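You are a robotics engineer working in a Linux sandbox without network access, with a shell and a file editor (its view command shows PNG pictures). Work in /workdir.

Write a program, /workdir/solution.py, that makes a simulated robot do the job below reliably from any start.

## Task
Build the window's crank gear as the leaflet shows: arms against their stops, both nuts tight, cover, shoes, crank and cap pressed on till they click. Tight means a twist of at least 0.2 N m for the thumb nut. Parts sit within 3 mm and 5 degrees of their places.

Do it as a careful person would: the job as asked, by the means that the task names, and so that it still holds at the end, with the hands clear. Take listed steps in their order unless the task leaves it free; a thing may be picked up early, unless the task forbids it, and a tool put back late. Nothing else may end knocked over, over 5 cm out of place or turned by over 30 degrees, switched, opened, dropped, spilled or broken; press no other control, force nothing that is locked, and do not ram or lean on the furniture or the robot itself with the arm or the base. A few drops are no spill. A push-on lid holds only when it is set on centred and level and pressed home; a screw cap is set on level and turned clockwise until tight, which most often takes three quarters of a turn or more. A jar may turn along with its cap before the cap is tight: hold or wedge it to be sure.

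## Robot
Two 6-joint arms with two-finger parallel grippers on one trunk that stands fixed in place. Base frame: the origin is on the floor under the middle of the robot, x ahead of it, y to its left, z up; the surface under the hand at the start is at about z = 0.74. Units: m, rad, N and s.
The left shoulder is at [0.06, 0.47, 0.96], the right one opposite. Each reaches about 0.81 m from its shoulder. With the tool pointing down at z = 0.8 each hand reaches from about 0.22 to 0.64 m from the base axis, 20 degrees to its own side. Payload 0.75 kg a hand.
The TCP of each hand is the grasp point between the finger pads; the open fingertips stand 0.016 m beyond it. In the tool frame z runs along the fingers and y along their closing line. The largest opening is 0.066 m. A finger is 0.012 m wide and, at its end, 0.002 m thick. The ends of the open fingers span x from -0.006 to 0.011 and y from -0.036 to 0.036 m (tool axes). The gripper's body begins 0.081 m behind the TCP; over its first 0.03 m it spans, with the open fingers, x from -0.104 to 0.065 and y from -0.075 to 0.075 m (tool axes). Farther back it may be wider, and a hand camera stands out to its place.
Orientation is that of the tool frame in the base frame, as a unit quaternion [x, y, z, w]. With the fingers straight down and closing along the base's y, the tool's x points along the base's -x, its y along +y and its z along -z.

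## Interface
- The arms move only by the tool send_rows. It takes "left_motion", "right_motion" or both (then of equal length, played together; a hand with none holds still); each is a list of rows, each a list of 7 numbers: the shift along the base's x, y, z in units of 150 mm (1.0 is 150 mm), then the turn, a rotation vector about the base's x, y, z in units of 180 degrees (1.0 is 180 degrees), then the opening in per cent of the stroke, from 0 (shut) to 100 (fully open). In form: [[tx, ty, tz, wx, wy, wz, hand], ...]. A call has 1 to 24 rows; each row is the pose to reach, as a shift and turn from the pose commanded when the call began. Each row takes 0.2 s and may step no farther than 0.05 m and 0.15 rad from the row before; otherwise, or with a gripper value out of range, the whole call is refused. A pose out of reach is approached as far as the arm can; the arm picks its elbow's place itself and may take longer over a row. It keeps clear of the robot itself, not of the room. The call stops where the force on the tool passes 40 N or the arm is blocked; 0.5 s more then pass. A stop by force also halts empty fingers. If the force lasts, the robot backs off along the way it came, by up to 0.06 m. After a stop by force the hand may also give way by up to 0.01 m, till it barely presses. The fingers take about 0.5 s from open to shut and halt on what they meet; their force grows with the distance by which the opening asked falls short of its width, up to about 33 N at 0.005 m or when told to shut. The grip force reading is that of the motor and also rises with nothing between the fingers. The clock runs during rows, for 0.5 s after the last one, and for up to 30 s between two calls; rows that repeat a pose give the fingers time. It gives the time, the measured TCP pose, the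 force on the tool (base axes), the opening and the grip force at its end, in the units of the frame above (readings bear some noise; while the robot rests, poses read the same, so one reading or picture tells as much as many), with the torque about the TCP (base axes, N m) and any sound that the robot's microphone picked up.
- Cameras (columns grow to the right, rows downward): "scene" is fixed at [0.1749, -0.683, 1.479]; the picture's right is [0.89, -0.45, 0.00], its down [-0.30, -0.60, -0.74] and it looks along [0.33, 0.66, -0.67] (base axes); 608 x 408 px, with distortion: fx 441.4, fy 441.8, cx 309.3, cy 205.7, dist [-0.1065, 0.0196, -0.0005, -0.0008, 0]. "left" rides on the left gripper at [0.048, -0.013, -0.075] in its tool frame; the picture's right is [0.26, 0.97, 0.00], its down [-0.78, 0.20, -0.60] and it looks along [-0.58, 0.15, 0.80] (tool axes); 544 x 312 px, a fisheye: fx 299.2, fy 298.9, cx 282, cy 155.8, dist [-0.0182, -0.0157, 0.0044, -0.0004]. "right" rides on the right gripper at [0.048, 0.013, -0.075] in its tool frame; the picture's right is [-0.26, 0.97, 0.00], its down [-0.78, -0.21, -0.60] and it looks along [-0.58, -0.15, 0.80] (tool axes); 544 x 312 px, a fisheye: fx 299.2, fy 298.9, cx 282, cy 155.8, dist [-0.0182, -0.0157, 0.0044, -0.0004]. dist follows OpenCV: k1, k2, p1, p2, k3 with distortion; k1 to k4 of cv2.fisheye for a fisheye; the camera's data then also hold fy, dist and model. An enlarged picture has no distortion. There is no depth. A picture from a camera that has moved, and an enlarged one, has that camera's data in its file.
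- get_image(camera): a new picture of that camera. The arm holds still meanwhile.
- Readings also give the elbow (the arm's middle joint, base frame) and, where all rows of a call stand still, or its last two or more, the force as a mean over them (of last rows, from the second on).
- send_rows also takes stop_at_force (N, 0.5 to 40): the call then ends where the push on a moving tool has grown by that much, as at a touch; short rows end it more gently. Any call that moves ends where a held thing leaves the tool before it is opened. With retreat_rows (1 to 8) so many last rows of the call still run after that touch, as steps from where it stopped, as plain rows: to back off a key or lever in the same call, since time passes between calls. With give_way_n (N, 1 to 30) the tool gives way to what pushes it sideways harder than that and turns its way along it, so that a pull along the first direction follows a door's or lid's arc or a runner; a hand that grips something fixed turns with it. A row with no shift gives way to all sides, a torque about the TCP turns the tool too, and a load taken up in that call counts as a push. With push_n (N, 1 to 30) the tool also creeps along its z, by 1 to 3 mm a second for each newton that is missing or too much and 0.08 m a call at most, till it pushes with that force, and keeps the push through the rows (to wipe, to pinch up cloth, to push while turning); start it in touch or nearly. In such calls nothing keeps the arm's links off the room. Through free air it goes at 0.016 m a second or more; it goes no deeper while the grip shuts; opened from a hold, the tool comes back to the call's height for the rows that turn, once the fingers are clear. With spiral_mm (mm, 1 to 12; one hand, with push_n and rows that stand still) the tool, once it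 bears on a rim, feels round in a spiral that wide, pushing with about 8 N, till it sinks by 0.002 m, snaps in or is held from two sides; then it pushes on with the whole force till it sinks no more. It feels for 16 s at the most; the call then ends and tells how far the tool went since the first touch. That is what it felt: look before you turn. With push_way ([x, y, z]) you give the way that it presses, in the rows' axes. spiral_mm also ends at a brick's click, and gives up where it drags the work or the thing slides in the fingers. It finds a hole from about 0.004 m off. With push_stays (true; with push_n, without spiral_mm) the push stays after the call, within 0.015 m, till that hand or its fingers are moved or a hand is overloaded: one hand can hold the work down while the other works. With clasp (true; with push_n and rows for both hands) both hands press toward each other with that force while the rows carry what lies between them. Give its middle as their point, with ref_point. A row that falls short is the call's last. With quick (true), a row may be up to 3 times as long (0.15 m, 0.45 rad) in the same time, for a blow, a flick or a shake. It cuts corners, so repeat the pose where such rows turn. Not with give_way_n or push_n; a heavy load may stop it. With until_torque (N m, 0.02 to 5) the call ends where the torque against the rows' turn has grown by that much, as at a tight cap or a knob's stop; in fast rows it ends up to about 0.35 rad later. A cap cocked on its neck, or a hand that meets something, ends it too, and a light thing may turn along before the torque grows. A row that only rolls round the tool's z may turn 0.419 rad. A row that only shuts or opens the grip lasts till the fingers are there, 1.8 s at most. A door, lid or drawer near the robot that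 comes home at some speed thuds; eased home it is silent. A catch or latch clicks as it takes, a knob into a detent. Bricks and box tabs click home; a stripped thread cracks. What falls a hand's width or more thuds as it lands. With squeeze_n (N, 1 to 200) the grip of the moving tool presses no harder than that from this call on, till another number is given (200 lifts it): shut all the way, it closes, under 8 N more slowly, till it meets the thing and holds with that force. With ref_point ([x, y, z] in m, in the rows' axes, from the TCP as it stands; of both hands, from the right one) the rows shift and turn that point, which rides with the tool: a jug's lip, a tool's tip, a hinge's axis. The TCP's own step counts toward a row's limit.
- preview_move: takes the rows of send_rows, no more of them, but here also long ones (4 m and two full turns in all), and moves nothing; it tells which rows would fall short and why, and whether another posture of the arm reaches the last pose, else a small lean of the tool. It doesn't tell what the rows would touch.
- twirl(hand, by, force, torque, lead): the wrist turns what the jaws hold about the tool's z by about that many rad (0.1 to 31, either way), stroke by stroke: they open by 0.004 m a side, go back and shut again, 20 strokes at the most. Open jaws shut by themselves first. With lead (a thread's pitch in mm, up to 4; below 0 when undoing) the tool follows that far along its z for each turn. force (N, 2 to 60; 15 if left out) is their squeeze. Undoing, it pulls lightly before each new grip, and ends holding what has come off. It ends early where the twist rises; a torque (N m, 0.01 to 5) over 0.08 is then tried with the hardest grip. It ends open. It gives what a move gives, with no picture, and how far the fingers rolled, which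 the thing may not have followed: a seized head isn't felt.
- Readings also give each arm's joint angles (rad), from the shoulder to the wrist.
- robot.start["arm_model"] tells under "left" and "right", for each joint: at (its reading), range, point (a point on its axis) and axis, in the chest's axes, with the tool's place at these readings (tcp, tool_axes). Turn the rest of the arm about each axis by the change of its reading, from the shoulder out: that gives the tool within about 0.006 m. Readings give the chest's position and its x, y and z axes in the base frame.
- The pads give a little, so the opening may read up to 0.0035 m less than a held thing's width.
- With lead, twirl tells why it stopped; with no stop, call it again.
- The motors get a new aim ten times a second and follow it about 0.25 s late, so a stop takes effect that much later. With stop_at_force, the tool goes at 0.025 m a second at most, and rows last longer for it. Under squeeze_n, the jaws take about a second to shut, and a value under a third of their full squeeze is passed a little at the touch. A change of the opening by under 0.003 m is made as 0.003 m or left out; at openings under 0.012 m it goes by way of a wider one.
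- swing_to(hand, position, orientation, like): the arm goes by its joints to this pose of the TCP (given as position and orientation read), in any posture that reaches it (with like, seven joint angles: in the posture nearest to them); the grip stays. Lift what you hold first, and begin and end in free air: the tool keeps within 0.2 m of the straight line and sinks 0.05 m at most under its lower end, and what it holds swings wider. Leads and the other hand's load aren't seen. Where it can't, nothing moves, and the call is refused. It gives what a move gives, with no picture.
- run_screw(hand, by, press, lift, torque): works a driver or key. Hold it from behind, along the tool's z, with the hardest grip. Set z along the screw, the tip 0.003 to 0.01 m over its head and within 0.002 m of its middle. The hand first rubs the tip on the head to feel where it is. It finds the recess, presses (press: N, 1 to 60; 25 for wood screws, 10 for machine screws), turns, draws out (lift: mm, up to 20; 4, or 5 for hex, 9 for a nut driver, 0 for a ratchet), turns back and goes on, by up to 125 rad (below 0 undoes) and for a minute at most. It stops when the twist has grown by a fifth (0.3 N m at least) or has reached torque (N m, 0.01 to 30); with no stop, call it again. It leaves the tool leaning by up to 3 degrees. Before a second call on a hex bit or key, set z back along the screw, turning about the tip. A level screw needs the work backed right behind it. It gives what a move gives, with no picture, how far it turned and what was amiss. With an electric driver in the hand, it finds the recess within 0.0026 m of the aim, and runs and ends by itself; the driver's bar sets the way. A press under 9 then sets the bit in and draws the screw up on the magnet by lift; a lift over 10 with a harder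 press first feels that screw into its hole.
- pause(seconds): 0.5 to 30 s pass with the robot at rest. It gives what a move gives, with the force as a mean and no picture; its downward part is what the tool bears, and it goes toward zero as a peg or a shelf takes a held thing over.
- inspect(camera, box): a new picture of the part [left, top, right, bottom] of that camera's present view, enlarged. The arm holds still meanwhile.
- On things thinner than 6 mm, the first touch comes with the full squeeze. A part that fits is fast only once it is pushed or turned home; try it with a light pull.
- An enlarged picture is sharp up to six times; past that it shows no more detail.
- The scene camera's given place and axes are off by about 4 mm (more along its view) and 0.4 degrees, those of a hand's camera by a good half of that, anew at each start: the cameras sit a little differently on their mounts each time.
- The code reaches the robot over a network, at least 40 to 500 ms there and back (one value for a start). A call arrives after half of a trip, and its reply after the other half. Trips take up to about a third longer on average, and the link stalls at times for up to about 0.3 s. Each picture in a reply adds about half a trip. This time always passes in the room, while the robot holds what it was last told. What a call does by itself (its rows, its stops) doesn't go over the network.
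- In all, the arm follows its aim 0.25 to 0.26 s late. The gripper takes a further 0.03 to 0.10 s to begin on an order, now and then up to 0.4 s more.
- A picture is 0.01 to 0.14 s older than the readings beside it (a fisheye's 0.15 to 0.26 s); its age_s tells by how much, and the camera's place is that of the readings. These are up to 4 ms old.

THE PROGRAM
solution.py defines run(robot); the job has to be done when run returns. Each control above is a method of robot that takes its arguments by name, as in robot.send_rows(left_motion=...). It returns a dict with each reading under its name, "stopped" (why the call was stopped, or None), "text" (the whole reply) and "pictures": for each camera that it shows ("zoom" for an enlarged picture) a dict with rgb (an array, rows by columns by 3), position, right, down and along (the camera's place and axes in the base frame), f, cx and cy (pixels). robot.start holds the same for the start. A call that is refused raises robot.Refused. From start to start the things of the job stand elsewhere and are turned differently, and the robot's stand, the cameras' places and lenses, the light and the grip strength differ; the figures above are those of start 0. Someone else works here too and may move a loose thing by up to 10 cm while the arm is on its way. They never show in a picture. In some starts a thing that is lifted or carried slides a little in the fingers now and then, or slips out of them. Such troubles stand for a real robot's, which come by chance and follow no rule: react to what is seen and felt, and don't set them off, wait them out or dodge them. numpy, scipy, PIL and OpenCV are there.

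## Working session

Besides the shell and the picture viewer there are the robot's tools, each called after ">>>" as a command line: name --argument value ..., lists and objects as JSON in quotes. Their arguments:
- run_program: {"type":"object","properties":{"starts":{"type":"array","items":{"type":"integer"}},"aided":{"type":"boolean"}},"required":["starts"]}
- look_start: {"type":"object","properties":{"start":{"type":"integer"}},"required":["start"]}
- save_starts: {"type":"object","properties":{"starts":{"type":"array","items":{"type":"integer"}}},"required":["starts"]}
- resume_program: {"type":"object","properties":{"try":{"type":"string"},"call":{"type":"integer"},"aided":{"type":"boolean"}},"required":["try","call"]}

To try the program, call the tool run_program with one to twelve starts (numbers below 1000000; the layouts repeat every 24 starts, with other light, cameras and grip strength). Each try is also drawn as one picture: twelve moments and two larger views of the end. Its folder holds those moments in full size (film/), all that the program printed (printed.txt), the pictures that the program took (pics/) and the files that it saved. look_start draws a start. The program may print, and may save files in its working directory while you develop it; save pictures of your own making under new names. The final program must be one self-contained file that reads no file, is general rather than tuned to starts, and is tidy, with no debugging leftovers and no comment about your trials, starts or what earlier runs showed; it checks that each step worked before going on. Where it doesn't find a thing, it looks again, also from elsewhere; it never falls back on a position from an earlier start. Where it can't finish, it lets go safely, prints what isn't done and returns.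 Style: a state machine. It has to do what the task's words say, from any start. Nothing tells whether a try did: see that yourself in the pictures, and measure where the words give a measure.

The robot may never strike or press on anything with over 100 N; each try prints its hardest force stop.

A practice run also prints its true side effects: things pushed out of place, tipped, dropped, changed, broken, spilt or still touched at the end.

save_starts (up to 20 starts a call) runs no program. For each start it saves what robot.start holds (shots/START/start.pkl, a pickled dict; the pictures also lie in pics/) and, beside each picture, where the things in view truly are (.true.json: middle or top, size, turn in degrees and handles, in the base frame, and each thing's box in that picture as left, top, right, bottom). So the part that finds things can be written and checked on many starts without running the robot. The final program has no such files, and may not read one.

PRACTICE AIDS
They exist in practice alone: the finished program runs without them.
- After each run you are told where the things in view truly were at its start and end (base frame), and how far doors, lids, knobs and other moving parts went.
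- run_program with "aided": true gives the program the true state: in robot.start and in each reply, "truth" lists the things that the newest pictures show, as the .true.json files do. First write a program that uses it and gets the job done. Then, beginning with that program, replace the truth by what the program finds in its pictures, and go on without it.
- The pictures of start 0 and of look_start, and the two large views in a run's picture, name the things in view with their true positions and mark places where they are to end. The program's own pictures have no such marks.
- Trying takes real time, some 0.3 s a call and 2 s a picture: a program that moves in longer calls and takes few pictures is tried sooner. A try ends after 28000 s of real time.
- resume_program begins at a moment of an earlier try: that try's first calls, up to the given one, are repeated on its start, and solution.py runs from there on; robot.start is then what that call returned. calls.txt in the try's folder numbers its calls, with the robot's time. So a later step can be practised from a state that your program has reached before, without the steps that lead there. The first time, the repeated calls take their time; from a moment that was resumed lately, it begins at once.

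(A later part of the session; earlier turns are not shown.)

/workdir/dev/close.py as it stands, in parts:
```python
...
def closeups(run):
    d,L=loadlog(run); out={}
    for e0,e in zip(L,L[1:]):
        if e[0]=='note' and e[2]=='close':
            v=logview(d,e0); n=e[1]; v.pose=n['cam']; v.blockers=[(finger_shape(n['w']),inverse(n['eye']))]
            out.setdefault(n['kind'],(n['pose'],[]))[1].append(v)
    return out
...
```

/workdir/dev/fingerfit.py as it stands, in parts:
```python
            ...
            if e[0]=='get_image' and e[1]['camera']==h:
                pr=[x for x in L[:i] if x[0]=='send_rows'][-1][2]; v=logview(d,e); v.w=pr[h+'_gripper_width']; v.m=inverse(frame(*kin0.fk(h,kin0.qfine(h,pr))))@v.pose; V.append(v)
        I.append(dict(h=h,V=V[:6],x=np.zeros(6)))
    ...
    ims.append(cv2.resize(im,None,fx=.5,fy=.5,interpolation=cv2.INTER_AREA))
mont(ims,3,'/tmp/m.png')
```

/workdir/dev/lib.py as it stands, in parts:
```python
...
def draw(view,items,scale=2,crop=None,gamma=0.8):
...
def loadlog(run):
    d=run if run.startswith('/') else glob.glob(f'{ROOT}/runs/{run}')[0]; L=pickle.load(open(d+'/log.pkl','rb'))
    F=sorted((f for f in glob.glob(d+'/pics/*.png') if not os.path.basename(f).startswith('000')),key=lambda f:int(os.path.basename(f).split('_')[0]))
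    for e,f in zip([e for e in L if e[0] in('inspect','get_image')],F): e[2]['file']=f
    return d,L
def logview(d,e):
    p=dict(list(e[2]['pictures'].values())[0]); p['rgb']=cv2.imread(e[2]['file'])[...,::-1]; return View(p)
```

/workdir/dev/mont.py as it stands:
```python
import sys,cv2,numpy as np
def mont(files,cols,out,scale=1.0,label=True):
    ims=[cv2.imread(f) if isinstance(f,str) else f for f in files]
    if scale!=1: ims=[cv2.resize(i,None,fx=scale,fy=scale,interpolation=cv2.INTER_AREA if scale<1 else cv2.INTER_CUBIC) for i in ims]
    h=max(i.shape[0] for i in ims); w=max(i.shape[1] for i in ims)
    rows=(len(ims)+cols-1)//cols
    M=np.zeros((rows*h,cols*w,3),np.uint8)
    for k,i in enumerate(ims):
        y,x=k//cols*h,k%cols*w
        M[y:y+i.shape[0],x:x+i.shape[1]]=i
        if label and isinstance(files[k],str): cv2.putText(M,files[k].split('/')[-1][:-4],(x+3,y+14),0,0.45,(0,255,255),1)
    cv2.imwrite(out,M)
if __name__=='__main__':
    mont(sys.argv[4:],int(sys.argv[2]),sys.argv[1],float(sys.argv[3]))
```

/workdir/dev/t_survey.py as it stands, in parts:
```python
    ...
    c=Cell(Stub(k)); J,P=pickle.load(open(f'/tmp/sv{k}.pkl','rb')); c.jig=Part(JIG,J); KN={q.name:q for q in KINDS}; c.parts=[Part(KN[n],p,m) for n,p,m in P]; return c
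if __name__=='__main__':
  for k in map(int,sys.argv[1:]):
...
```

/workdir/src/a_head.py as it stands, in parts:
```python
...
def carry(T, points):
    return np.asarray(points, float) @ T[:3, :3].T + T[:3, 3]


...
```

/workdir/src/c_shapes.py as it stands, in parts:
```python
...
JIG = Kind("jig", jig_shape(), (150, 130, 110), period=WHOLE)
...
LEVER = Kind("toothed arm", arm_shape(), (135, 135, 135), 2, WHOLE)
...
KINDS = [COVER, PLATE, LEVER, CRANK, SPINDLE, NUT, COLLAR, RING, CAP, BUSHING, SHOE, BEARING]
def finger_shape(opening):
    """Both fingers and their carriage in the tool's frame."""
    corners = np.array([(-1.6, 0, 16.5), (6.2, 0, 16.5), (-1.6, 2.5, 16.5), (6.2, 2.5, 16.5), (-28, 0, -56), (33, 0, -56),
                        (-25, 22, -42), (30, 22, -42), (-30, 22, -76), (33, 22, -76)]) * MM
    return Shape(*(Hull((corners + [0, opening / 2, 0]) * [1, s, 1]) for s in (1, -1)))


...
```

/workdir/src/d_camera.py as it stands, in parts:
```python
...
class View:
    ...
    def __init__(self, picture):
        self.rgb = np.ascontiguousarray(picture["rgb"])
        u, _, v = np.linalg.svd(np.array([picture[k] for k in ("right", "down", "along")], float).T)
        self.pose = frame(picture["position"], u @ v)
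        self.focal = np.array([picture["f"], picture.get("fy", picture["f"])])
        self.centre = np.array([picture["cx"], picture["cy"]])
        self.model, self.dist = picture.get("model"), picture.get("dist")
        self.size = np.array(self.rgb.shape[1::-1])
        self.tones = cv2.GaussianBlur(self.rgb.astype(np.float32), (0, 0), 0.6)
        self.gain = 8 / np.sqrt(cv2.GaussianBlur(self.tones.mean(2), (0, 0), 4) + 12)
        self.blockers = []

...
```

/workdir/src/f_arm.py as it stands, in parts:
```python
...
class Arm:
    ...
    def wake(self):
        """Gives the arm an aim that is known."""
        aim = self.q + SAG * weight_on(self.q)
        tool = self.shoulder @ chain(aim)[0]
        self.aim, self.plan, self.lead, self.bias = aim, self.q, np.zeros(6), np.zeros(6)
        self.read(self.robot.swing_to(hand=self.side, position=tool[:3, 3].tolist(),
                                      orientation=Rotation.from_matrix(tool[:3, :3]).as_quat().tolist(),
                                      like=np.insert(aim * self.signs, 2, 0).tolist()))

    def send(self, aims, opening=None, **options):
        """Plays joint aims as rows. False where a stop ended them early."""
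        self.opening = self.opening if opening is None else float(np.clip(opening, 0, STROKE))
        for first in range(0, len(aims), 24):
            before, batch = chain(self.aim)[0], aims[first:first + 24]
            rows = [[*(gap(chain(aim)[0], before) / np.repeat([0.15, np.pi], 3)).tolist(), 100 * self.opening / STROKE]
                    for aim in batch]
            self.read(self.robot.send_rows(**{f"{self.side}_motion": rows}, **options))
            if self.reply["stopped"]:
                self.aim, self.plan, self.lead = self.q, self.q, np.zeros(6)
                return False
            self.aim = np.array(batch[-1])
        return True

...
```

```bash
cd /workdir && cat > dev/see.py <<'E'
"""see.py RUN call[:tag] ...  -> /tmp/m.png ; options s=scale w=width h=height raw=1 c=cols"""
from lib import *
KN={k.name:k for k in KINDS+[JIG]}
def picfiles(d,L):
    return {e[3]:e for e in L if e[0] in('inspect','get_image') and 'file' in e[2]}
def noteview(d,L,n,P=None):
    P=P or picfiles(d,L); v=logview(d,P[n['call']]); v.pose=n['cam']; v.q=n['q']
    e=P[n['call']]; side=e[1]['camera']
    w=[x[2][side+'_gripper_width'] for x in L if x[0] in('send_rows','swing_to','pause','start') and x[3]<=n['call']][-1] if side!='scene' else 0
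    v.blockers=[(finger_shape(w),T) for T in n['blockers']]; v.width=w; return v
if __name__=='__main__':
    o=dict(a.split('=') for a in sys.argv[2:] if '=' in a); d,L=loadlog(sys.argv[1]); P=picfiles(d,L); ims=[]
    s=float(o.get('s',3)); w=int(o.get('w',400)); h=int(o.get('h',330)); c=int(o.get('c',3))
    for a in [a for a in sys.argv[2:] if '=' not in a]:
        call,_,tag=a.partition(':'); N=[e for e in L if e[0]=='note' and e[1].get('call')==int(call) and e[2].startswith(tag)]
        n=N[0][1]; v=noteview(d,L,n,P); items=[(KN[k].shape,T) for k,T in n['items']]
        mid=carry(items[0][1],items[0][0].middle if 'o' not in o else np.zeros(3)) if items else None
        for it in ([[],items] if o.get('raw')=='2' else [[]] if o.get('raw') else [items]):
            im=draw(v,it,s,(mid,w,h) if w else None); cv2.putText(im,f'{call} {N[0][2]}',(3,14),0,.5,(0,255,255),1); ims.append(im)
    while len(ims)%c: ims.append(ims[0]*0)
    cv2.imwrite('/tmp/m.png',np.vstack([np.hstack(ims[i:i+c]) for i in range(0,len(ims),c)]))
E
cd dev && python see.py 015_start4 34 49 51 53 57 64 84 88 104 161 165 200
```

```text
(no output)
```

View /tmp/m.png

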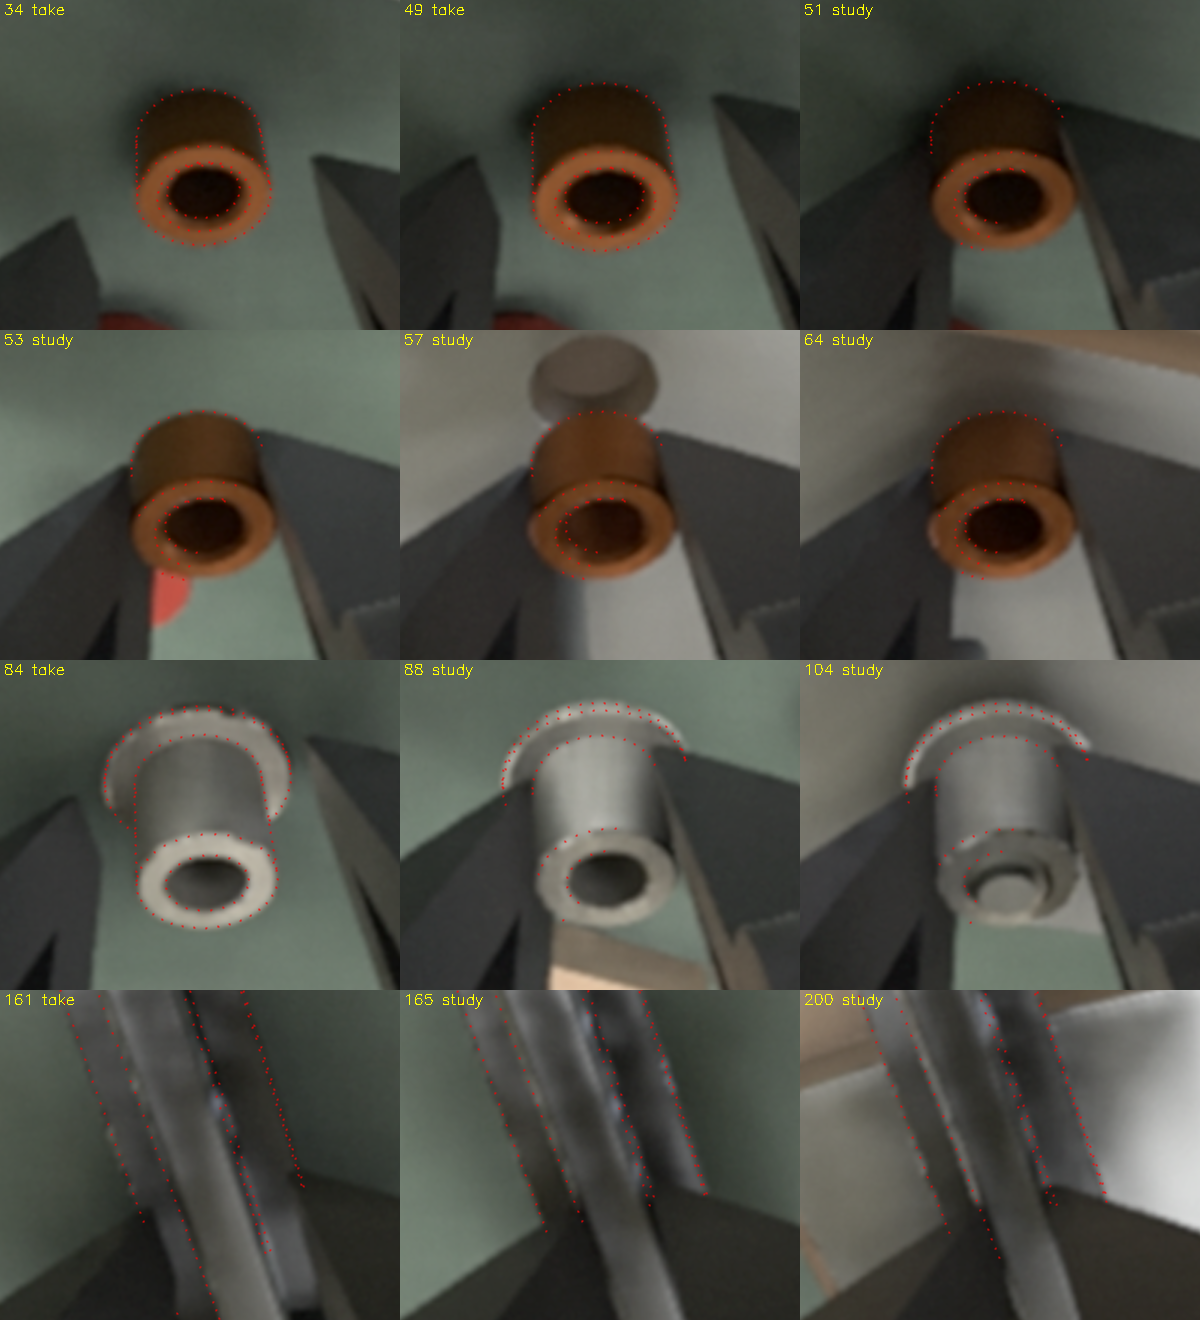

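```bash
cd /workdir && grep -v "EXC\|^ \|^$\|sight" runs/015_start0/notes.txt | cut -c1-150 | awk '!/ take /' | sed -n '1,20p;44,100p'; cd dev; python see.py 015_start4 68:check 108:check 150:check 204:check w=0 s=1.4 c=2
```

```text
18 14s jig pose=[0.5 -0.0 0.7] n=17
28 72s spot score=0.78 twist=[1.5 -1.5 -0.3 0.6 -0.5 0.0] misfit=0.47
28 72s ===== kind=bearing moves=[('right', 1.3)] lean=40.00
37 85s landed miss=[-0.5 -0.4 -0.3 -1.3 -0.3 0.6]
38 87s closed width=[14.8] want=16.0m force=32.50 moved=[0.3 -0.9 -0.0 1.2 -1.0 -1.9]
39 87s study score=0.72 twist=[-0.1 -0.4 0.4 -6.0 -20.0 -0.0] loose=[-0.3 -0.6 0.5 -8.0 -25.2 -0.0] lscore=0.73 width=[14.8]
41 89s study score=0.77 twist=[0.8 0.7 -0.3 -0.6 5.3 -0.0] loose=[1.2 1.2 -0.6 1.6 1.1 -0.0] lscore=0.78 width=[14.8]
43 93s study score=0.81 twist=[0.1 0.2 -0.2 -1.2 0.2 0.0] loose=[0.2 0.3 -0.3 -1.8 -3.3 0.0] lscore=0.82 width=[14.8]
45 95s study score=0.80 twist=[0.2 0.2 -0.1 -0.6 1.7 -0.0] loose=[0.3 0.3 -0.2 -0.9 2.6 -0.0] lscore=0.81 width=[14.8]
49 103s peck aim=[0.0 0.0] miss=[0.4 -1.0 -0.6 -2.0 1.6 -0.4]
49 103s down planned=11.0m off=[0.3 -1.0 10.4 -2.0 1.6 -0.4] force=[-1.0 -1.6 3.1]
50 104s down planned=7.5m off=[0.8 -0.9 9.4 1.3 2.2 -4.1] force=[-7.1 -5.0 3.8]
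51 106s down planned=5.5m off=[2.9 1.1 8.5 3.6 -1.1 -4.3] force=[-6.4 -4.4 5.7]
52 106s study score=0.75 twist=[-0.1 0.1 0.0 7.0 7.2 0.0] loose=[-0.1 0.1 -0.1 12.5 -5.5 0.0] lscore=0.73 width=[14.8]
56 111s check score=0.63 twist=[1.2 0.8 -0.3 4.8 3.2 -0.0]
58 115s spot score=0.88 twist=[2.6 -0.2 -2.7 -0.4 -2.0 -0.0] misfit=0.17
58 115s ===== kind=bushing moves=[('right', 1.2)] lean=24.00
67 128s landed miss=[0.7 0.1 -0.4 -0.0 2.1 -3.4]
68 130s closed width=[13.7] want=15.1m force=33.00 moved=[1.0 -0.0 1.0 10.8 -1.7 -2.0]
69 130s study score=0.57 twist=[1.1 0.7 1.1 30.5 -2.7 0.0] loose=[1.1 0.7 1.2 46.1 -9.3 0.0] lscore=0.56 width=[13.7]
122 221s study score=0.62 twist=[-0.5 0.3 0.3 4.8 -21.6 0.0] loose=[-1.2 0.5 1.0 -0.2 -57.2 -0.0] lscore=0.65 width=[13.7]
124 224s study score=0.59 twist=[1.2 -0.7 -0.2 -35.4 -15.3 -0.0] loose=[4.5 -1.4 -2.8 3.3 -3.7 -0.0] lscore=0.64 width=[13.7]
126 227s study score=0.64 twist=[0.5 0.3 -0.3 37.0 -5.4 0.0] loose=[1.5 -0.4 -1.5 65.2 19.5 -0.0] lscore=0.66 width=[13.7]
128 230s study score=0.60 twist=[0.5 -0.4 -0.5 14.2 3.1 -0.0] loose=[-0.4 -0.1 0.1 -7.6 61.1 0.0] lscore=0.63 width=[13.7]
132 238s peck aim=[0.0 0.0] miss=[1.0 -0.5 -3.7 -4.2 -5.3 0.0]
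132 238s down planned=24.5m off=[1.2 -0.6 20.9 -4.2 -5.3 0.0] force=[9.1 -9.4 0.3]
133 239s down planned=21.0m off=[1.4 -0.5 20.7 -5.0 -6.3 0.5] force=[5.9 -5.5 1.2]
134 241s down planned=17.5m off=[1.8 -0.5 20.1 -7.5 -7.2 0.2] force=[-0.5 -0.3 3.6]
135 242s down planned=14.0m off=[1.7 -0.9 17.8 -8.3 -8.0 -0.0] force=[-4.9 5.4 2.1]
136 244s down planned=10.5m off=[1.7 -0.9 15.2 -8.8 -7.2 0.6] force=[-2.8 0.7 3.5]
137 244s study score=0.59 twist=[0.7 -0.6 -0.7 -1.7 -7.0 -0.0] loose=[2.1 -1.7 -2.1 21.1 3.1 -0.0] lscore=0.62 width=[13.7]
141 253s peck aim=[0.0 0.0] miss=[2.3 -1.6 3.0 -10.1 -11.4 0.4]
141 253s down planned=16.2m off=[2.6 -1.8 19.3 -10.1 -11.4 0.4] force=[4.4 -6.7 2.0]
142 254s down planned=12.7m off=[2.4 -1.8 17.4 -10.0 -11.3 0.3] force=[-2.1 -0.7 3.5]
143 254s study score=0.61 twist=[0.5 -0.4 -0.4 4.7 -3.9 -0.0] loose=[1.6 -1.3 -1.6 26.6 10.6 -0.0] lscore=0.61 width=[13.7]
147 263s peck aim=[0.0 0.0] miss=[2.2 -1.1 2.0 -5.3 -11.2 0.1]
147 263s down planned=18.4m off=[2.5 -1.2 20.4 -5.3 -11.2 0.1] force=[5.6 -6.1 3.2]
148 264s down planned=14.9m off=[2.8 -1.5 20.1 -7.8 -12.5 0.7] force=[0.5 -1.8 3.9]
149 264s study score=0.63 twist=[0.4 -0.3 -0.3 3.3 1.2 -0.0] loose=[1.2 -0.9 -1.1 16.7 21.1 -0.0] lscore=0.62 width=[13.7]
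153 273s peck aim=[0.0 0.0] miss=[-0.1 0.4 -0.1 -0.6 1.0 1.8]
153 273s down planned=21.1m off=[-0.1 0.4 21.0 -0.6 1.0 1.8] force=[-6.1 6.3 3.4]
154 275s down planned=17.6m off=[0.1 0.4 21.0 -1.6 0.3 1.0] force=[-7.5 5.8 5.2]
155 276s down planned=14.1m off=[1.2 -0.7 20.6 -6.3 -4.7 1.4] force=[-7.6 7.0 8.3]
156 276s study score=0.64 twist=[0.1 -0.1 -0.2 6.0 2.6 -0.0] loose=[0.5 -0.4 -0.6 14.9 12.2 -0.0] lscore=0.62 width=[13.7]
160 285s peck aim=[0.0 -0.2] miss=[-0.3 1.5 -0.6 7.6 6.0 0.7]
160 285s down planned=21.6m off=[-0.4 1.7 20.9 7.6 6.0 0.7] force=[-6.3 5.9 3.2]
161 287s down planned=18.1m off=[1.4 -0.1 20.7 1.5 -0.4 1.0] force=[-3.6 1.9 3.4]
162 288s down planned=14.6m off=[2.7 -1.1 19.8 -6.1 -7.4 1.2] force=[0.2 -1.4 3.6]
163 288s study score=0.62 twist=[0.3 -0.2 -0.2 1.9 3.2 -0.0] loose=[1.1 -0.8 -0.9 15.9 24.9 -0.0] lscore=0.62 width=[13.7]
167 297s peck aim=[0.0 -0.2] miss=[-0.9 0.3 -0.2 9.0 5.9 -3.3]
167 297s down planned=20.8m off=[-1.0 0.5 20.5 9.0 5.9 -3.3] force=[-9.5 9.3 3.7]
168 299s down planned=17.3m off=[0.8 -0.6 20.4 2.3 -0.9 -2.0] force=[-3.2 3.3 4.3]
169 300s down planned=13.8m off=[1.4 -1.7 20.2 -2.5 -5.9 -2.0] force=[-6.3 6.2 5.8]
170 300s study score=0.62 twist=[0.1 -0.0 -0.1 -0.5 3.6 0.0] loose=[0.4 -0.3 -0.4 4.7 14.0 0.0] lscore=0.62 width=[13.7]
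174 309s peck aim=[0.2 -0.2] miss=[-0.8 0.4 -0.6 2.2 0.2 -0.4]
174 309s down planned=21.2m off=[-0.8 0.5 20.5 2.2 0.2 -0.4] force=[-5.7 6.2 1.9]
175 311s down planned=17.7m off=[0.4 -0.3 20.4 0.4 -3.1 -1.8] force=[-10.7 9.9 4.4]
176 312s down planned=14.2m off=[1.4 -1.1 20.2 -2.7 -6.5 -1.5] force=[-4.9 3.6 4.5]
177 312s study score=0.61 twist=[0.0 0.0 -0.0 -1.1 3.6 0.0] loose=[0.2 -0.1 -0.2 2.1 10.5 0.0] lscore=0.62 width=[13.7]
181 321s peck aim=[0.2 -0.2] miss=[1.2 -0.1 1.3 -2.0 -0.5 4.2]
181 321s down planned=21.2m off=[1.2 -0.1 22.5 -2.0 -0.5 4.2] force=[1.2 -2.1 1.5]
182 323s down planned=17.7m off=[1.4 -0.2 20.4 -2.9 -0.4 3.7] force=[-2.4 1.4 2.3]
183 324s down planned=14.2m off=[2.6 -1.0 19.7 -8.8 -6.7 4.5] force=[2.5 -3.3 2.5]
184 324s study score=0.62 twist=[0.1 -0.0 0.1 -0.9 5.0 -0.0] loose=[0.3 -0.2 -0.1 2.3 15.2 -0.0] lscore=0.62 width=[13.7]
188 333s peck aim=[0.2 -0.2] miss=[-0.0 0.1 -0.3 2.5 1.2 0.8]
188 333s down planned=20.7m off=[-0.1 0.2 20.4 2.5 1.2 0.8] force=[3.3 -3.6 1.7]
189 335s down planned=17.2m off=[1.0 -0.4 20.3 -3.3 -3.0 1.6] force=[-5.5 5.1 5.0]
190 336s down planned=13.7m off=[1.8 -1.5 20.2 -7.3 -7.2 0.3] force=[-6.8 6.3 7.3]
191 336s study score=0.62 twist=[0.0 -0.0 -0.0 -0.0 1.6 -0.0] loose=[0.1 -0.1 -0.1 3.3 6.7 -0.0] lscore=0.62 width=[13.7]
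195 345s peck aim=[0.2 -0.8] miss=[0.6 -0.6 0.8 0.9 -4.3 1.8]
195 345s down planned=21.2m off=[0.7 -0.5 22.1 0.9 -4.3 1.8] force=[-1.3 0.2 2.6]
196 347s down planned=17.7m off=[1.1 -0.8 20.1 -2.2 -4.4 3.2] force=[-2.5 0.9 4.1]
197 348s down planned=14.2m off=[2.1 -1.5 19.4 -6.8 -9.3 3.8] force=[0.6 -0.3 2.9]
198 348s study score=0.63 twist=[-0.1 0.0 0.0 1.4 -0.8 -0.0] loose=[-0.1 0.0 0.1 1.3 -3.8 -0.0] lscore=0.63 width=[13.7]
202 357s peck aim=[0.0 -0.5] miss=[-1.0 -0.2 0.1 0.9 2.7 -0.4]
202 357s down planned=20.4m off=[-1.1 -0.2 20.5 0.9 2.7 -0.4] force=[-5.0 3.3 2.9]
203 359s down planned=16.9m off=[-0.1 -0.6 20.4 -2.5 -1.0 0.2] force=[-7.1 6.7 6.0]
```

View /tmp/m.png

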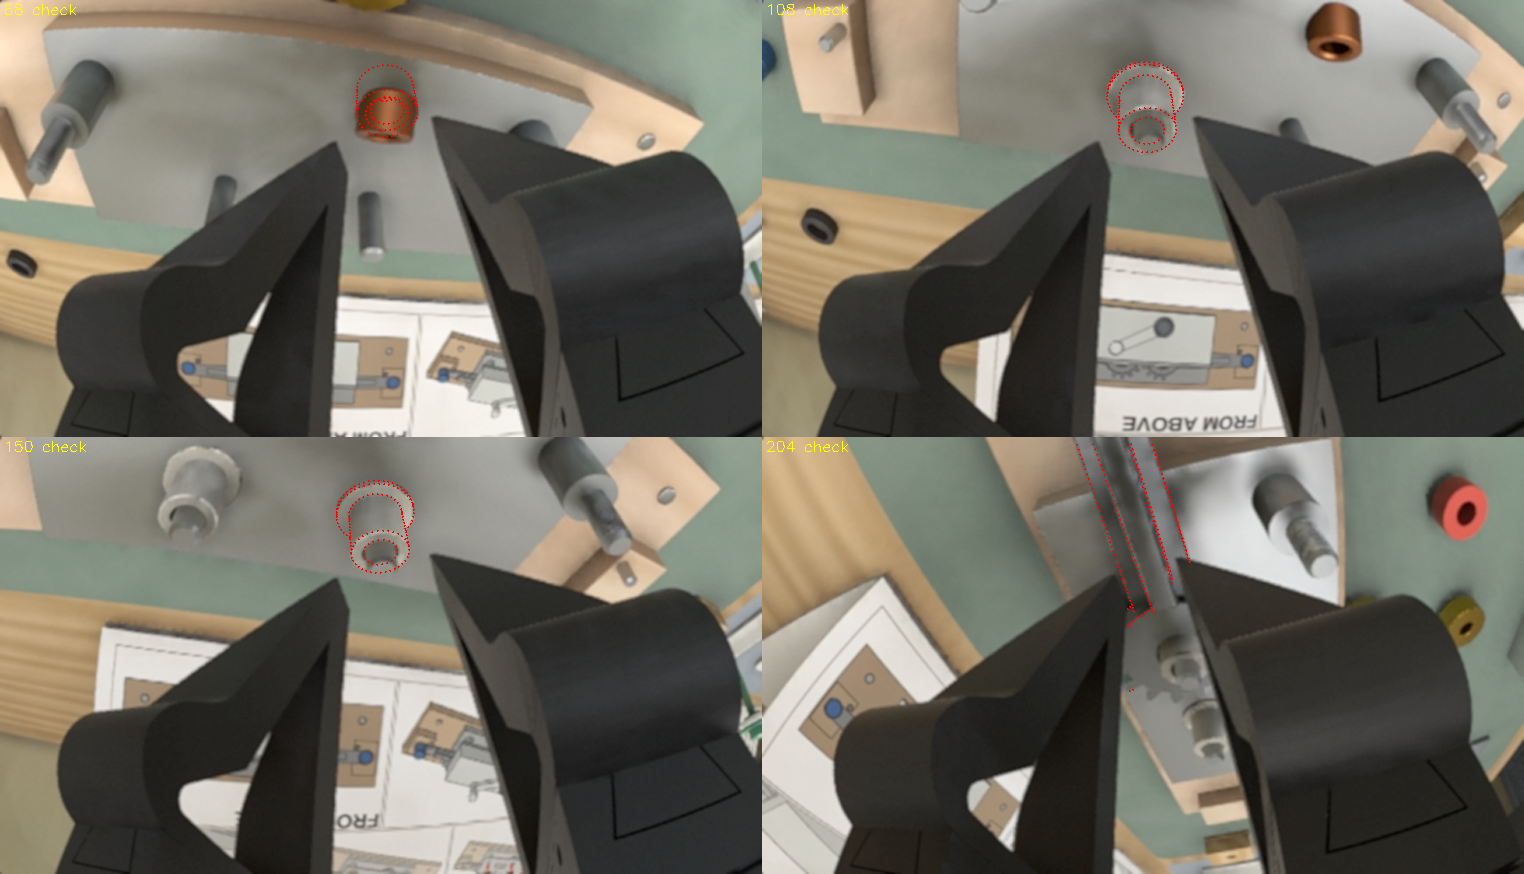

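```bash
cd /workdir && cat dev/close.py dev/fit2.py; sed -n 1,67p dev/fitdims.py | cut -c1-220 | head -40
```

```text
from lib import *
KN={k.name:k for k in KINDS+[JIG]}
def closeups(run):
    d,L=loadlog(run); out={}
    for e0,e in zip(L,L[1:]):
        if e[0]=='note' and e[2]=='close':
            v=logview(d,e0); n=e[1]; v.pose=n['cam']; v.blockers=[(finger_shape(n['w']),inverse(n['eye']))]
            out.setdefault(n['kind'],(n['pose'],[]))[1].append(v)
    return out
if __name__=='__main__':
    C=closeups('013_start7'); ims=[]
    for name in sys.argv[1:]:
        pose,V=C[name]
        for v in (V+V)[:3]: ims.append(cv2.resize(cv2.rotate((255*(v.rgb[...,::-1]/255.)**.7).astype(np.uint8),cv2.ROTATE_180),(250,250),interpolation=cv2.INTER_AREA))
    mont(ims,6,'/tmp/a.png')
from lib import *
from scipy.spatial import cKDTree
class Ob(dict): __getattr__=dict.__getitem__
M=dict(
bearing=(dict(ri=4.3,rc=5.5,ro=7.5,h=12),lambda d:Shape(Lathe([(d.ri,0),(d.ro,0),(d.ro,d.h),(d.rc,d.h),(d.ri,d.h-(d.rc-d.ri))]))),
bushing=(dict(ri=4.4,ro=7,rf=10,hf=1.5,h=17.5),lambda d:Shape(Lathe([(d.ri,0),(d.rf,0),(d.rf,d.hf),(d.ro,d.hf),(d.ro,d.h),(d.ri,d.h)]))),
ring=(dict(ri=8,ro=12.5,h=8),lambda d:Shape(Lathe(tube(d.ri,d.ro,0,d.h)))),
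collar=(dict(ri=5.3,ro=11,z0=6,h=14,rs=7.5),lambda d:Shape(Lathe([(d.ri,0),(d.rs,0),(d.rs,d.z0),(d.ro,d.z0),(d.ro,d.h),(d.ri,d.h)]))),
nut=(dict(ri=4.2,ro=12,z0=4,h=14,rs=8),lambda d:Shape(Lathe([(d.ri,0),(d.rs,0),(d.rs,d.z0),(d.ro,d.z0),(d.ro,d.h),(d.ri,d.h)]))),
shoe=(dict(ro=8.9,h=13,c=1.2),lambda d:Shape(Lathe(rod(d.ro,0,d.h,d.c)))),
cap=(dict(ro=11,h1=9.5,h2=11.5,h=12.5),lambda d:Shape(Lathe([(0,0),(d.ro,0),(d.ro,d.h1),(6.5,d.h2),(0,d.h2+.8)]))),
spindle=(dict(r=4.95,h=72,z0=11.5,z1=19.5,root=8.1,tip=14.5,wt=.7,wm=1.8,wr=1.8,rf=4),lambda d:Shape(Lathe(rod(d.rf,0,d.z0)),Prism(sum([tooth(45*k,[(d.root,d.wr),(12,d.wm),(d.tip,d.wt)]) for k in range(8)],[]),d.z0,d.z1),Lathe(rod(d.r,d.z1,d.h,1)))),
crank=(dict(r=12,h=14,sr=4,sh=20,w0=6.8,w1=5.7,end=66,az0=1,az1=7,kx=60,k0=4,k1=7.8,kz=23,kh=30,kn=10),lambda d:Shape(Lathe(rod(d.r,0,d.h)),Lathe(rod(d.sr,d.h,d.sh,.7)),Prism([(9,-d.w0),(d.end,-d.w1),(d.end,d.w1),(9,d.w0)],d.az0,d.az1),
      Lathe([(0,d.az1),(d.k0,d.az1),(d.k0+.3,d.kn),(d.k1,d.kz),(d.k1-.7,d.kz+(d.kh-d.kz)*.45),(d.k1-2.8,d.kh-1),(0,d.kh)],d.kx,0))),
arm=(dict(root=20.25,tip=26.45,wt=.66,wm=1.85,wr=2.1,hole=8.1,t=8,bt=4,w0=10.1,w1=7,end=119.4,r0=19.5,r1=84.5,rw=3.8,rz=9.5,px=110,pr=2.85,pz=13,ph=5.65),lambda d:Shape(Prism(sum([tooth(180+d.ph+22.5*k,[(d.root-.11,d.wr),(24,d.wm),(d.tip,d.wt)]) for k in range(-5,5)],[])+arc(d.root,290,420,14),0,d.t,[(0,0,d.hole)]),
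      Prism([(17,-d.w0),(d.end-5,-d.w1),(d.end-1.5,1.5-d.w1),(d.end,5-d.w1),(d.end,d.w1-5),(d.end-1.5,d.w1-1.5),(d.end-5,d.w1),(17,d.w0)],0,d.bt),Prism(box(d.r0,d.r1,-d.rw,d.rw),d.bt,d.rz),Lathe(rod(d.pr,d.bt,d.pz,.6),d.px,0))),
plate=(dict(x=84.2,y0=-41.2,y1=23.1,t=4,pinx=24.4,pr=4.65,hx=-20.85,hy=-22.8,hr=8.35,qx=66,qy=-24,qr=4.65,r0=2.5,r1=39.5,ry0=-21.9,ry1=-15.5,rz=17),lambda d:Shape(Prism(box(-d.x,d.x,d.y0,d.y1),0,d.t,[(d.hx,d.hy,d.hr)]+[(s*d.pinx,14,d.pr) for s in(1,-1)]+[(s*d.qx,d.qy,d.qr) for s in(1,-1)]),Prism(box(d.r0,d.r1,d.ry0,d.ry1),d.t,d.rz))),
cover=(dict(x=84,y0=-40.9,y1=18.1,h=24,hr=6.3),lambda d:Shape(Prism(box(-d.x,d.x,d.y0,d.y1),0,d.h,[(*BORE,d.hr)]))))
def fitdims(name,obs,sig=1.,widths=(6,4,3,2,1.5,1.2,1.2),free=None):
    """obs: list of [view, pose, doubt]"""
    d,build=M[name]; d=Ob(d); d0=dict(d); keys=free or list(d); n=len(keys); tw=np.zeros((len(obs),6))
    for width in widths:
        S=build(d); SP=[build(Ob({**d,k:d[k]+.1})) for k in keys]; H=np.zeros((n+6*len(obs),)*2); b=np.zeros(len(H)); W=[]
        H[:n,:n]=np.eye(n)/sig**2; b[:n]=[(d0[k]-d[k])/sig**2 for k in keys]
        for i,(v,pose,doubt) in enumerate(obs):
            o=n+6*i; F=np.linalg.inv(doubt); H[o:o+6,o:o+6]+=F; b[o:o+6]-=F@tw[i]; T=nudged(pose,tw[i]); sc=max(1,v.focal[0]/500)
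            P,Tn=v.outline(S,T)
            if len(P)<9: continue
            X=carry(T,P); px,nn=v.trace(inverse(v.pose)@T,P,Tn); G=(((v.project(X+1e-5*np.eye(3)[:,None])-px)*nn).sum(-1)/1e-5).T
            A=[]
            for s2 in SP:
                P2,T2=s2.edges(carry(inverse(T),v.pose[:3,3])); j=cKDTree(np.c_[P2,doubled(T2[:,:2])*.002]).query(np.c_[P,doubled(Tn[:,:2])*.002])[1]
                dv=P2[j]-P; dv-=T2[j]*(dv*T2[j]).sum(1)[:,None]; dv[norm(dv)>3e-4]=0; A.append((dv@T[:3,:3].T*G).sum(1)/.1)
            A=np.c_[np.array(A).T,G,np.cross(X-T[:3,3],G)]; r,w=match_steps(*v.steps(px,nn,2.5*width*sc),np.zeros(len(P)),width*sc); W+=list(w); w=w/(width*sc)**2
            idx=np.r_[0:n,o:o+6]; H[np.ix_(idx,idx)]+=A.T@(A*w[:,None]); b[idx]+=A.T@(r*w)
        x=np.linalg.solve(H,b); tw+=x[n:].reshape(-1,6)
        for k,e in zip(keys,x): d[k]+=e
    sd=np.sqrt(np.diag(np.linalg.inv(H)))
    print(name,len(obs),'score %.2f'%np.mean(W),' '.join(f'{k}={d[k]:.2f}'+('?' if s>.4 else '') for k,s in zip(keys,sd)),'dz',tw[:,2]*1e3 if len(obs)<7 else tw[:,2].mean()*1e3)
    return build(d),[nudged(o[1],t) for o,t in zip(obs,tw)]
if __name__=='__main__':
    from close import *
    A,B=closeups('013_start7'),closeups('014_start4'); ims=[]
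    use={'crank':3,'spindle':3,'thumb nut':1,'shoe':3,'toothed arm':2}
    for name,full in dict(bearing='bearing',bushing='bushing',ring='spacer ring',collar='collar',nut='thumb nut',shoe='shoe',cap='cap',spindle='spindle',crank='crank').items():
        obs=[]; S=M[name][1](Ob(M[name][0]))
        for C,n in((A,use.get(full,0)),(B,9)):
            for v in C[full][1][:n]:
                side=C[full][0][2,2]<.9; D=level_doubt(.006,.0005,.04 if side else .002,.1 if KN[full].period else 1e-4)
                f=locate([v],S,C[full][0],D); obs.append([v,f.pose if side else frame([*f.pose[:2,3],TABLE],f.pose[:3,:3]),level_doubt(.003,.002 if side else .0005,.04 if side else .002,.05 if KN[full].period else 1e-4)])
        S,P=fitdims(name,obs)
        if name=='crank': print([ (p[2,3]-TABLE,Rotation.from_matrix(p[:3,:3]).as_euler('ZYX',degrees=True)) for p in P])
        for o,p in list(zip(obs,P))[::-1][:4 if name=='crank' else 2 if name in('spindle','cap') else 1]: ims.append(cv2.resize(cv2.rotate(draw(o[0],[(S,p)],1),cv2.ROTATE_180),(360,360),interpolation=cv2.INTER_AREA))
    mont(ims,5,'/tmp/a.png',.85)
from dims import *
import scipy.sparse as sp, scipy.sparse.linalg as spl
JIG={0:(0.5325,-0.036),4:(0.535,-0.087),7:(0.535,0.067)}; CAP={0:(.465,.125),4:(.42,.05),7:(.435,.24)}
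def coarse(v,items,R=30):
    t=cv2.GaussianBlur(v.tones,(0,0),1.); gx,gy=cv2.Sobel(t,-1,1,0)/8,cv2.Sobel(t,-1,0,1)/8
    a,b,c=(gx*gx).mean(2),(gx*gy).mean(2),(gy*gy).mean(2); f=np.dstack([(a-c),2*b])/(a+c+6)[...,None]
    U=[];N=[]
    for s,T in items:
        P,Tn=v.outline(s,T,(),300); u,n=v.trace(inverse(v.pose)@T,P,Tn); U.append(u);N.append(n)
    u=np.vstack(U);n=np.vstack(N); w=np.c_[n[:,0]**2-n[:,1]**2,2*n[:,0]*n[:,1]]
    g=np.stack(np.meshgrid(np.arange(-R,R+1),np.arange(-R,R+1)),-1).reshape(-1,2)
    sc=(sample(f,u[None]+g[:,None])*w).sum(-1).mean(1); return g[sc.argmax()],sc.max()
if __name__=='__main__':
  S={k:build(k,d) for k,d in D.items()}; W={}
  for s in (0,4,7):
    L=pickle.load(open(f'{ROOT}/runs/008_start{s}/log.pkl','rb')); V=[View(r['pictures']['zoom']) for n,k,r in L if n=='inspect']
    items=[]
    for t in L[0][2]['truth']:
        k=NAMES[t['name']]
        if t['tilt']: continue
        R=rot_z(np.radians(t['yaw'])); m=S[k].middle*[1,1,0]; items.append([k,frame(np.r_[t['centre'][:2],TABLE]-R@m,R),np.array(t['centre'][:2])])
    G=[];A=[]
    for v in V:
        it=[(S[k],T) for k,T,_ in items if k not in('spindle','crank') and v.shows(v.project(T[:3,3]))]
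        if it: G.append(coarse(v,it)[0])
    g=np.median(G,0); print(s,g)
    T0=V[0].pose.copy(); Tc=T0@frame(axes=rot([g[1]/V[0].focal[0],-g[0]/V[0].focal[0],0]))
    for v in V: v.pose=Tc
    for k,T,vs in (('jig',frame([*JIG[s],TABLE],rot_z(-np.pi/2)),V[1]),('cap',frame([*CAP[s],TABLE]),V[-1])):
        g,sc=coarse(vs,[(S[k],T)],45); J=np.array([(vs.project(T[:3,3]+e*1e-3)-vs.project(T[:3,3]))/1e-3 for e in np.eye(3)[:2]]).T
        T[:2,3]+=np.linalg.solve(J,g); items.append([k,T,None]); print(k,T[:2,3]*1e3,sc)
    W[s]=dict(V=V,items=items,cam=Tc,cam0=T0)
  keys=[(k,p) for k in D for p in D[k] if (k,p) not in FIXED]; D0={k:dict(d) for k,d in D.items()}
  for it,width in enumerate([4,4,3,3,2,2,1.5,1.5,1,1,.8,.8]):
    S={k:build(k,d) for k,d in D.items()}; Sp={(k,p):build(k,{**D[k],p:D[k][p]+1e-4}) for k,p in keys}
    n=len(keys)+sum(6+3*len(w['items']) for w in W.values()); H=np.zeros((n,n)); b=np.zeros(n); o=len(keys); tot=[]
    for i,(k,p) in enumerate(keys): H[i,i]+=1/1.5**2; b[i]+=(D0[k][p]-D[k][p])/1.5**2
    for s,w in W.items():
        w['o']=o; eye=w['cam'][:3,3]; sg=np.array([6e-3]*3+[.012]*3); H[o:o+6,o:o+6]+=np.diag(sg**-2.); b[o:o+6]+=gap(w['cam0'],w['cam'])/sg**2
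        for j,(k,T,c) in enumerate(w['items']):
```

```bash
cd /workdir/dev && cat > /tmp/a.py <<'E'
from close import *
ims=[]
for run in('013_start7','014_start4'):
    C=closeups(run)
    for v in C['toothed arm'][1][:3]: ims.append(cv2.resize(cv2.rotate((255*(v.rgb[...,::-1]/255.)**.7).astype(np.uint8),cv2.ROTATE_180),None,fx=1.4,fy=1.4,interpolation=cv2.INTER_CUBIC))
print([i.shape for i in ims]); mont(ims,2,'/tmp/m.png')
E
PYTHONPATH=. python /tmp/a.py
```

```text
Traceback (most recent call last):
  File "/tmp/a.py", line 1, in <module>
    from close import *
  File "/workdir/dev/close.py", line 1, in <module>
    from lib import *
  File "/workdir/dev/lib.py", line 4, in <module>
    for _f in sorted(glob.glob(ROOT+'/src/*.py')): exec(compile(open(_f).read(),_f,'exec'))
                                                   ~~~~^^^^^^^^^^^^^^^^^^^^^^^^^^^^^^^^^^^^
  File "/workdir/src/a_head.py", line 5, in <module>
    import cv2
ModuleNotFoundError: No module named 'cv2'
```

View /tmp/m.png

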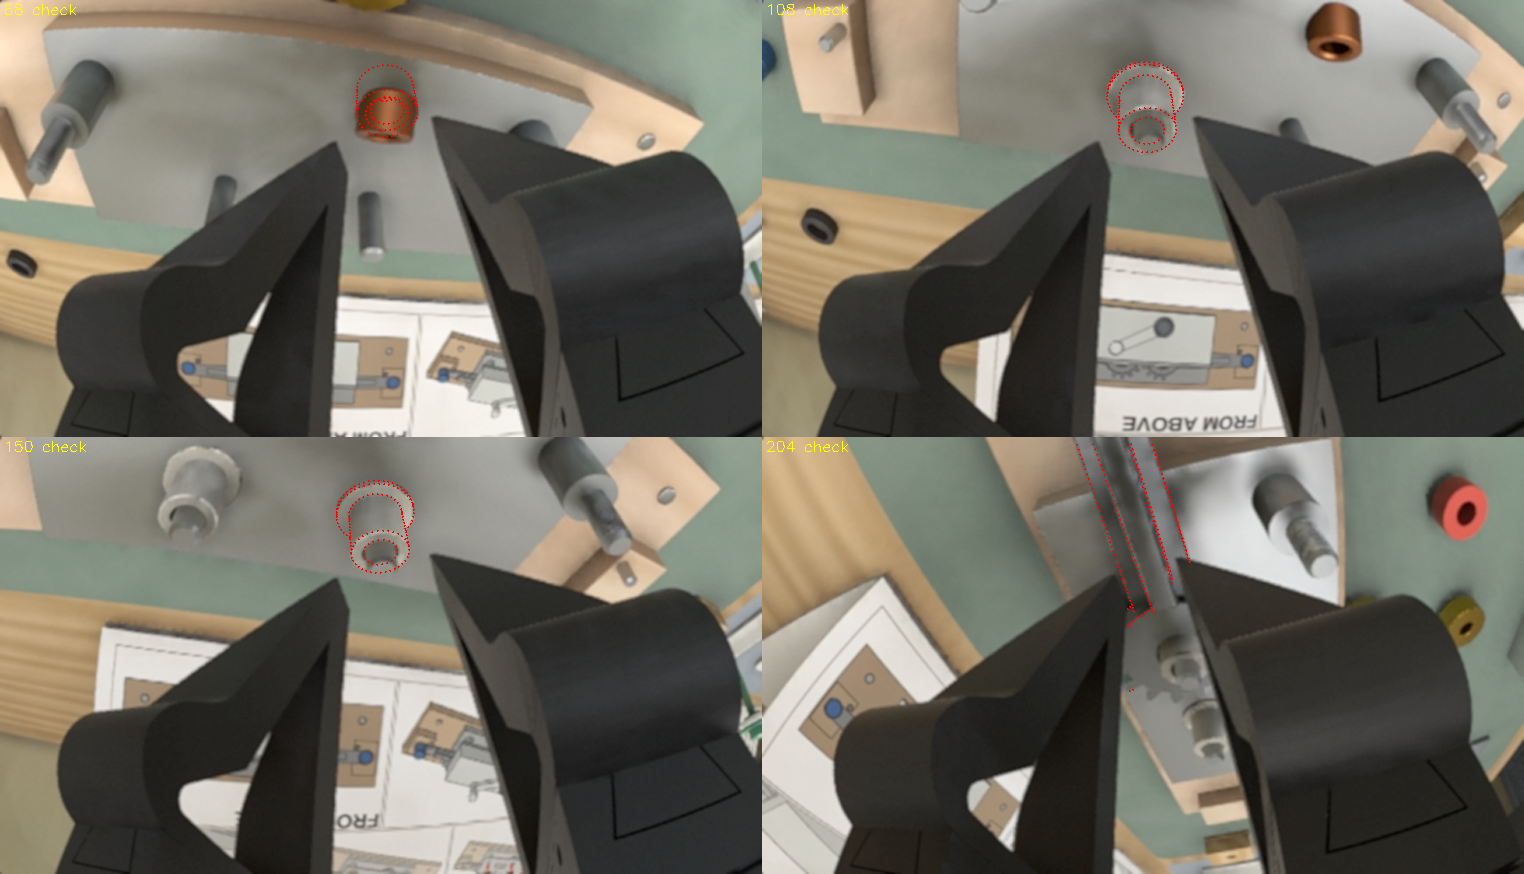

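```bash
cd /workdir/dev && cp /tmp/a.py a_tmp.py && python a_tmp.py
```

```text
Traceback (most recent call last):
  File "/workdir/dev/a_tmp.py", line 5, in <module>
    for v in C['toothed arm'][1][:3]: ims.append(cv2.resize(cv2.rotate((255*(v.rgb[...,::-1]/255.)**.7).astype(np.uint8),cv2.ROTATE_180),None,fx=1.4,fy=1.4,interpolation=cv2.INTER_CUBIC))
             ~^^^^^^^^^^^^^^^
KeyError: 'toothed arm'
```

```bash
cd /workdir/dev && cat > a_tmp.py <<'E'
from close import *
ims=[]
for run in('013_start7','014_start4'):
    C=closeups(run); print({k:len(v[1]) for k,v in C.items()})
    for v in C.get('toothed arm',(0,[]))[1][:2]: ims.append(cv2.resize(cv2.rotate((255*(v.rgb[...,::-1]/255.)**.7).astype(np.uint8),cv2.ROTATE_180),None,fx=1.4,fy=1.4,interpolation=cv2.INTER_CUBIC))
from see import *
d,L=loadlog('015_start4')
for call in (152,154,156,161):
    n=[e for e in L if e[0]=='note' and e[1].get('call')==call][0][1]; v=noteview(d,L,n)
    ims.append(cv2.rotate(draw(v,[(LEVER.shape,n['items'][0][1])],1.4),cv2.ROTATE_180))
print([i.shape for i in ims]); mont(ims,2,'/tmp/m.png')
E
python a_tmp.py
```

```text
{'cover': 2, 'top plate': 3, 'crank': 3, 'spindle': 3, 'thumb nut': 3, 'collar': 3, 'spacer ring': 2, 'cap': 2, 'bushing': 3, 'bearing': 2, 'toothed arm': 3, 'shoe': 3}
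{'top plate': 1, 'crank': 2, 'spindle': 1, 'cap': 2, 'cover': 1, 'thumb nut': 2, 'collar': 2, 'spacer ring': 1, 'bushing': 2, 'shoe': 2, 'bearing': 1}
[(437, 762, 3), (437, 762, 3), (437, 762, 3), (437, 762, 3), (437, 762, 3), (437, 762, 3)]
```

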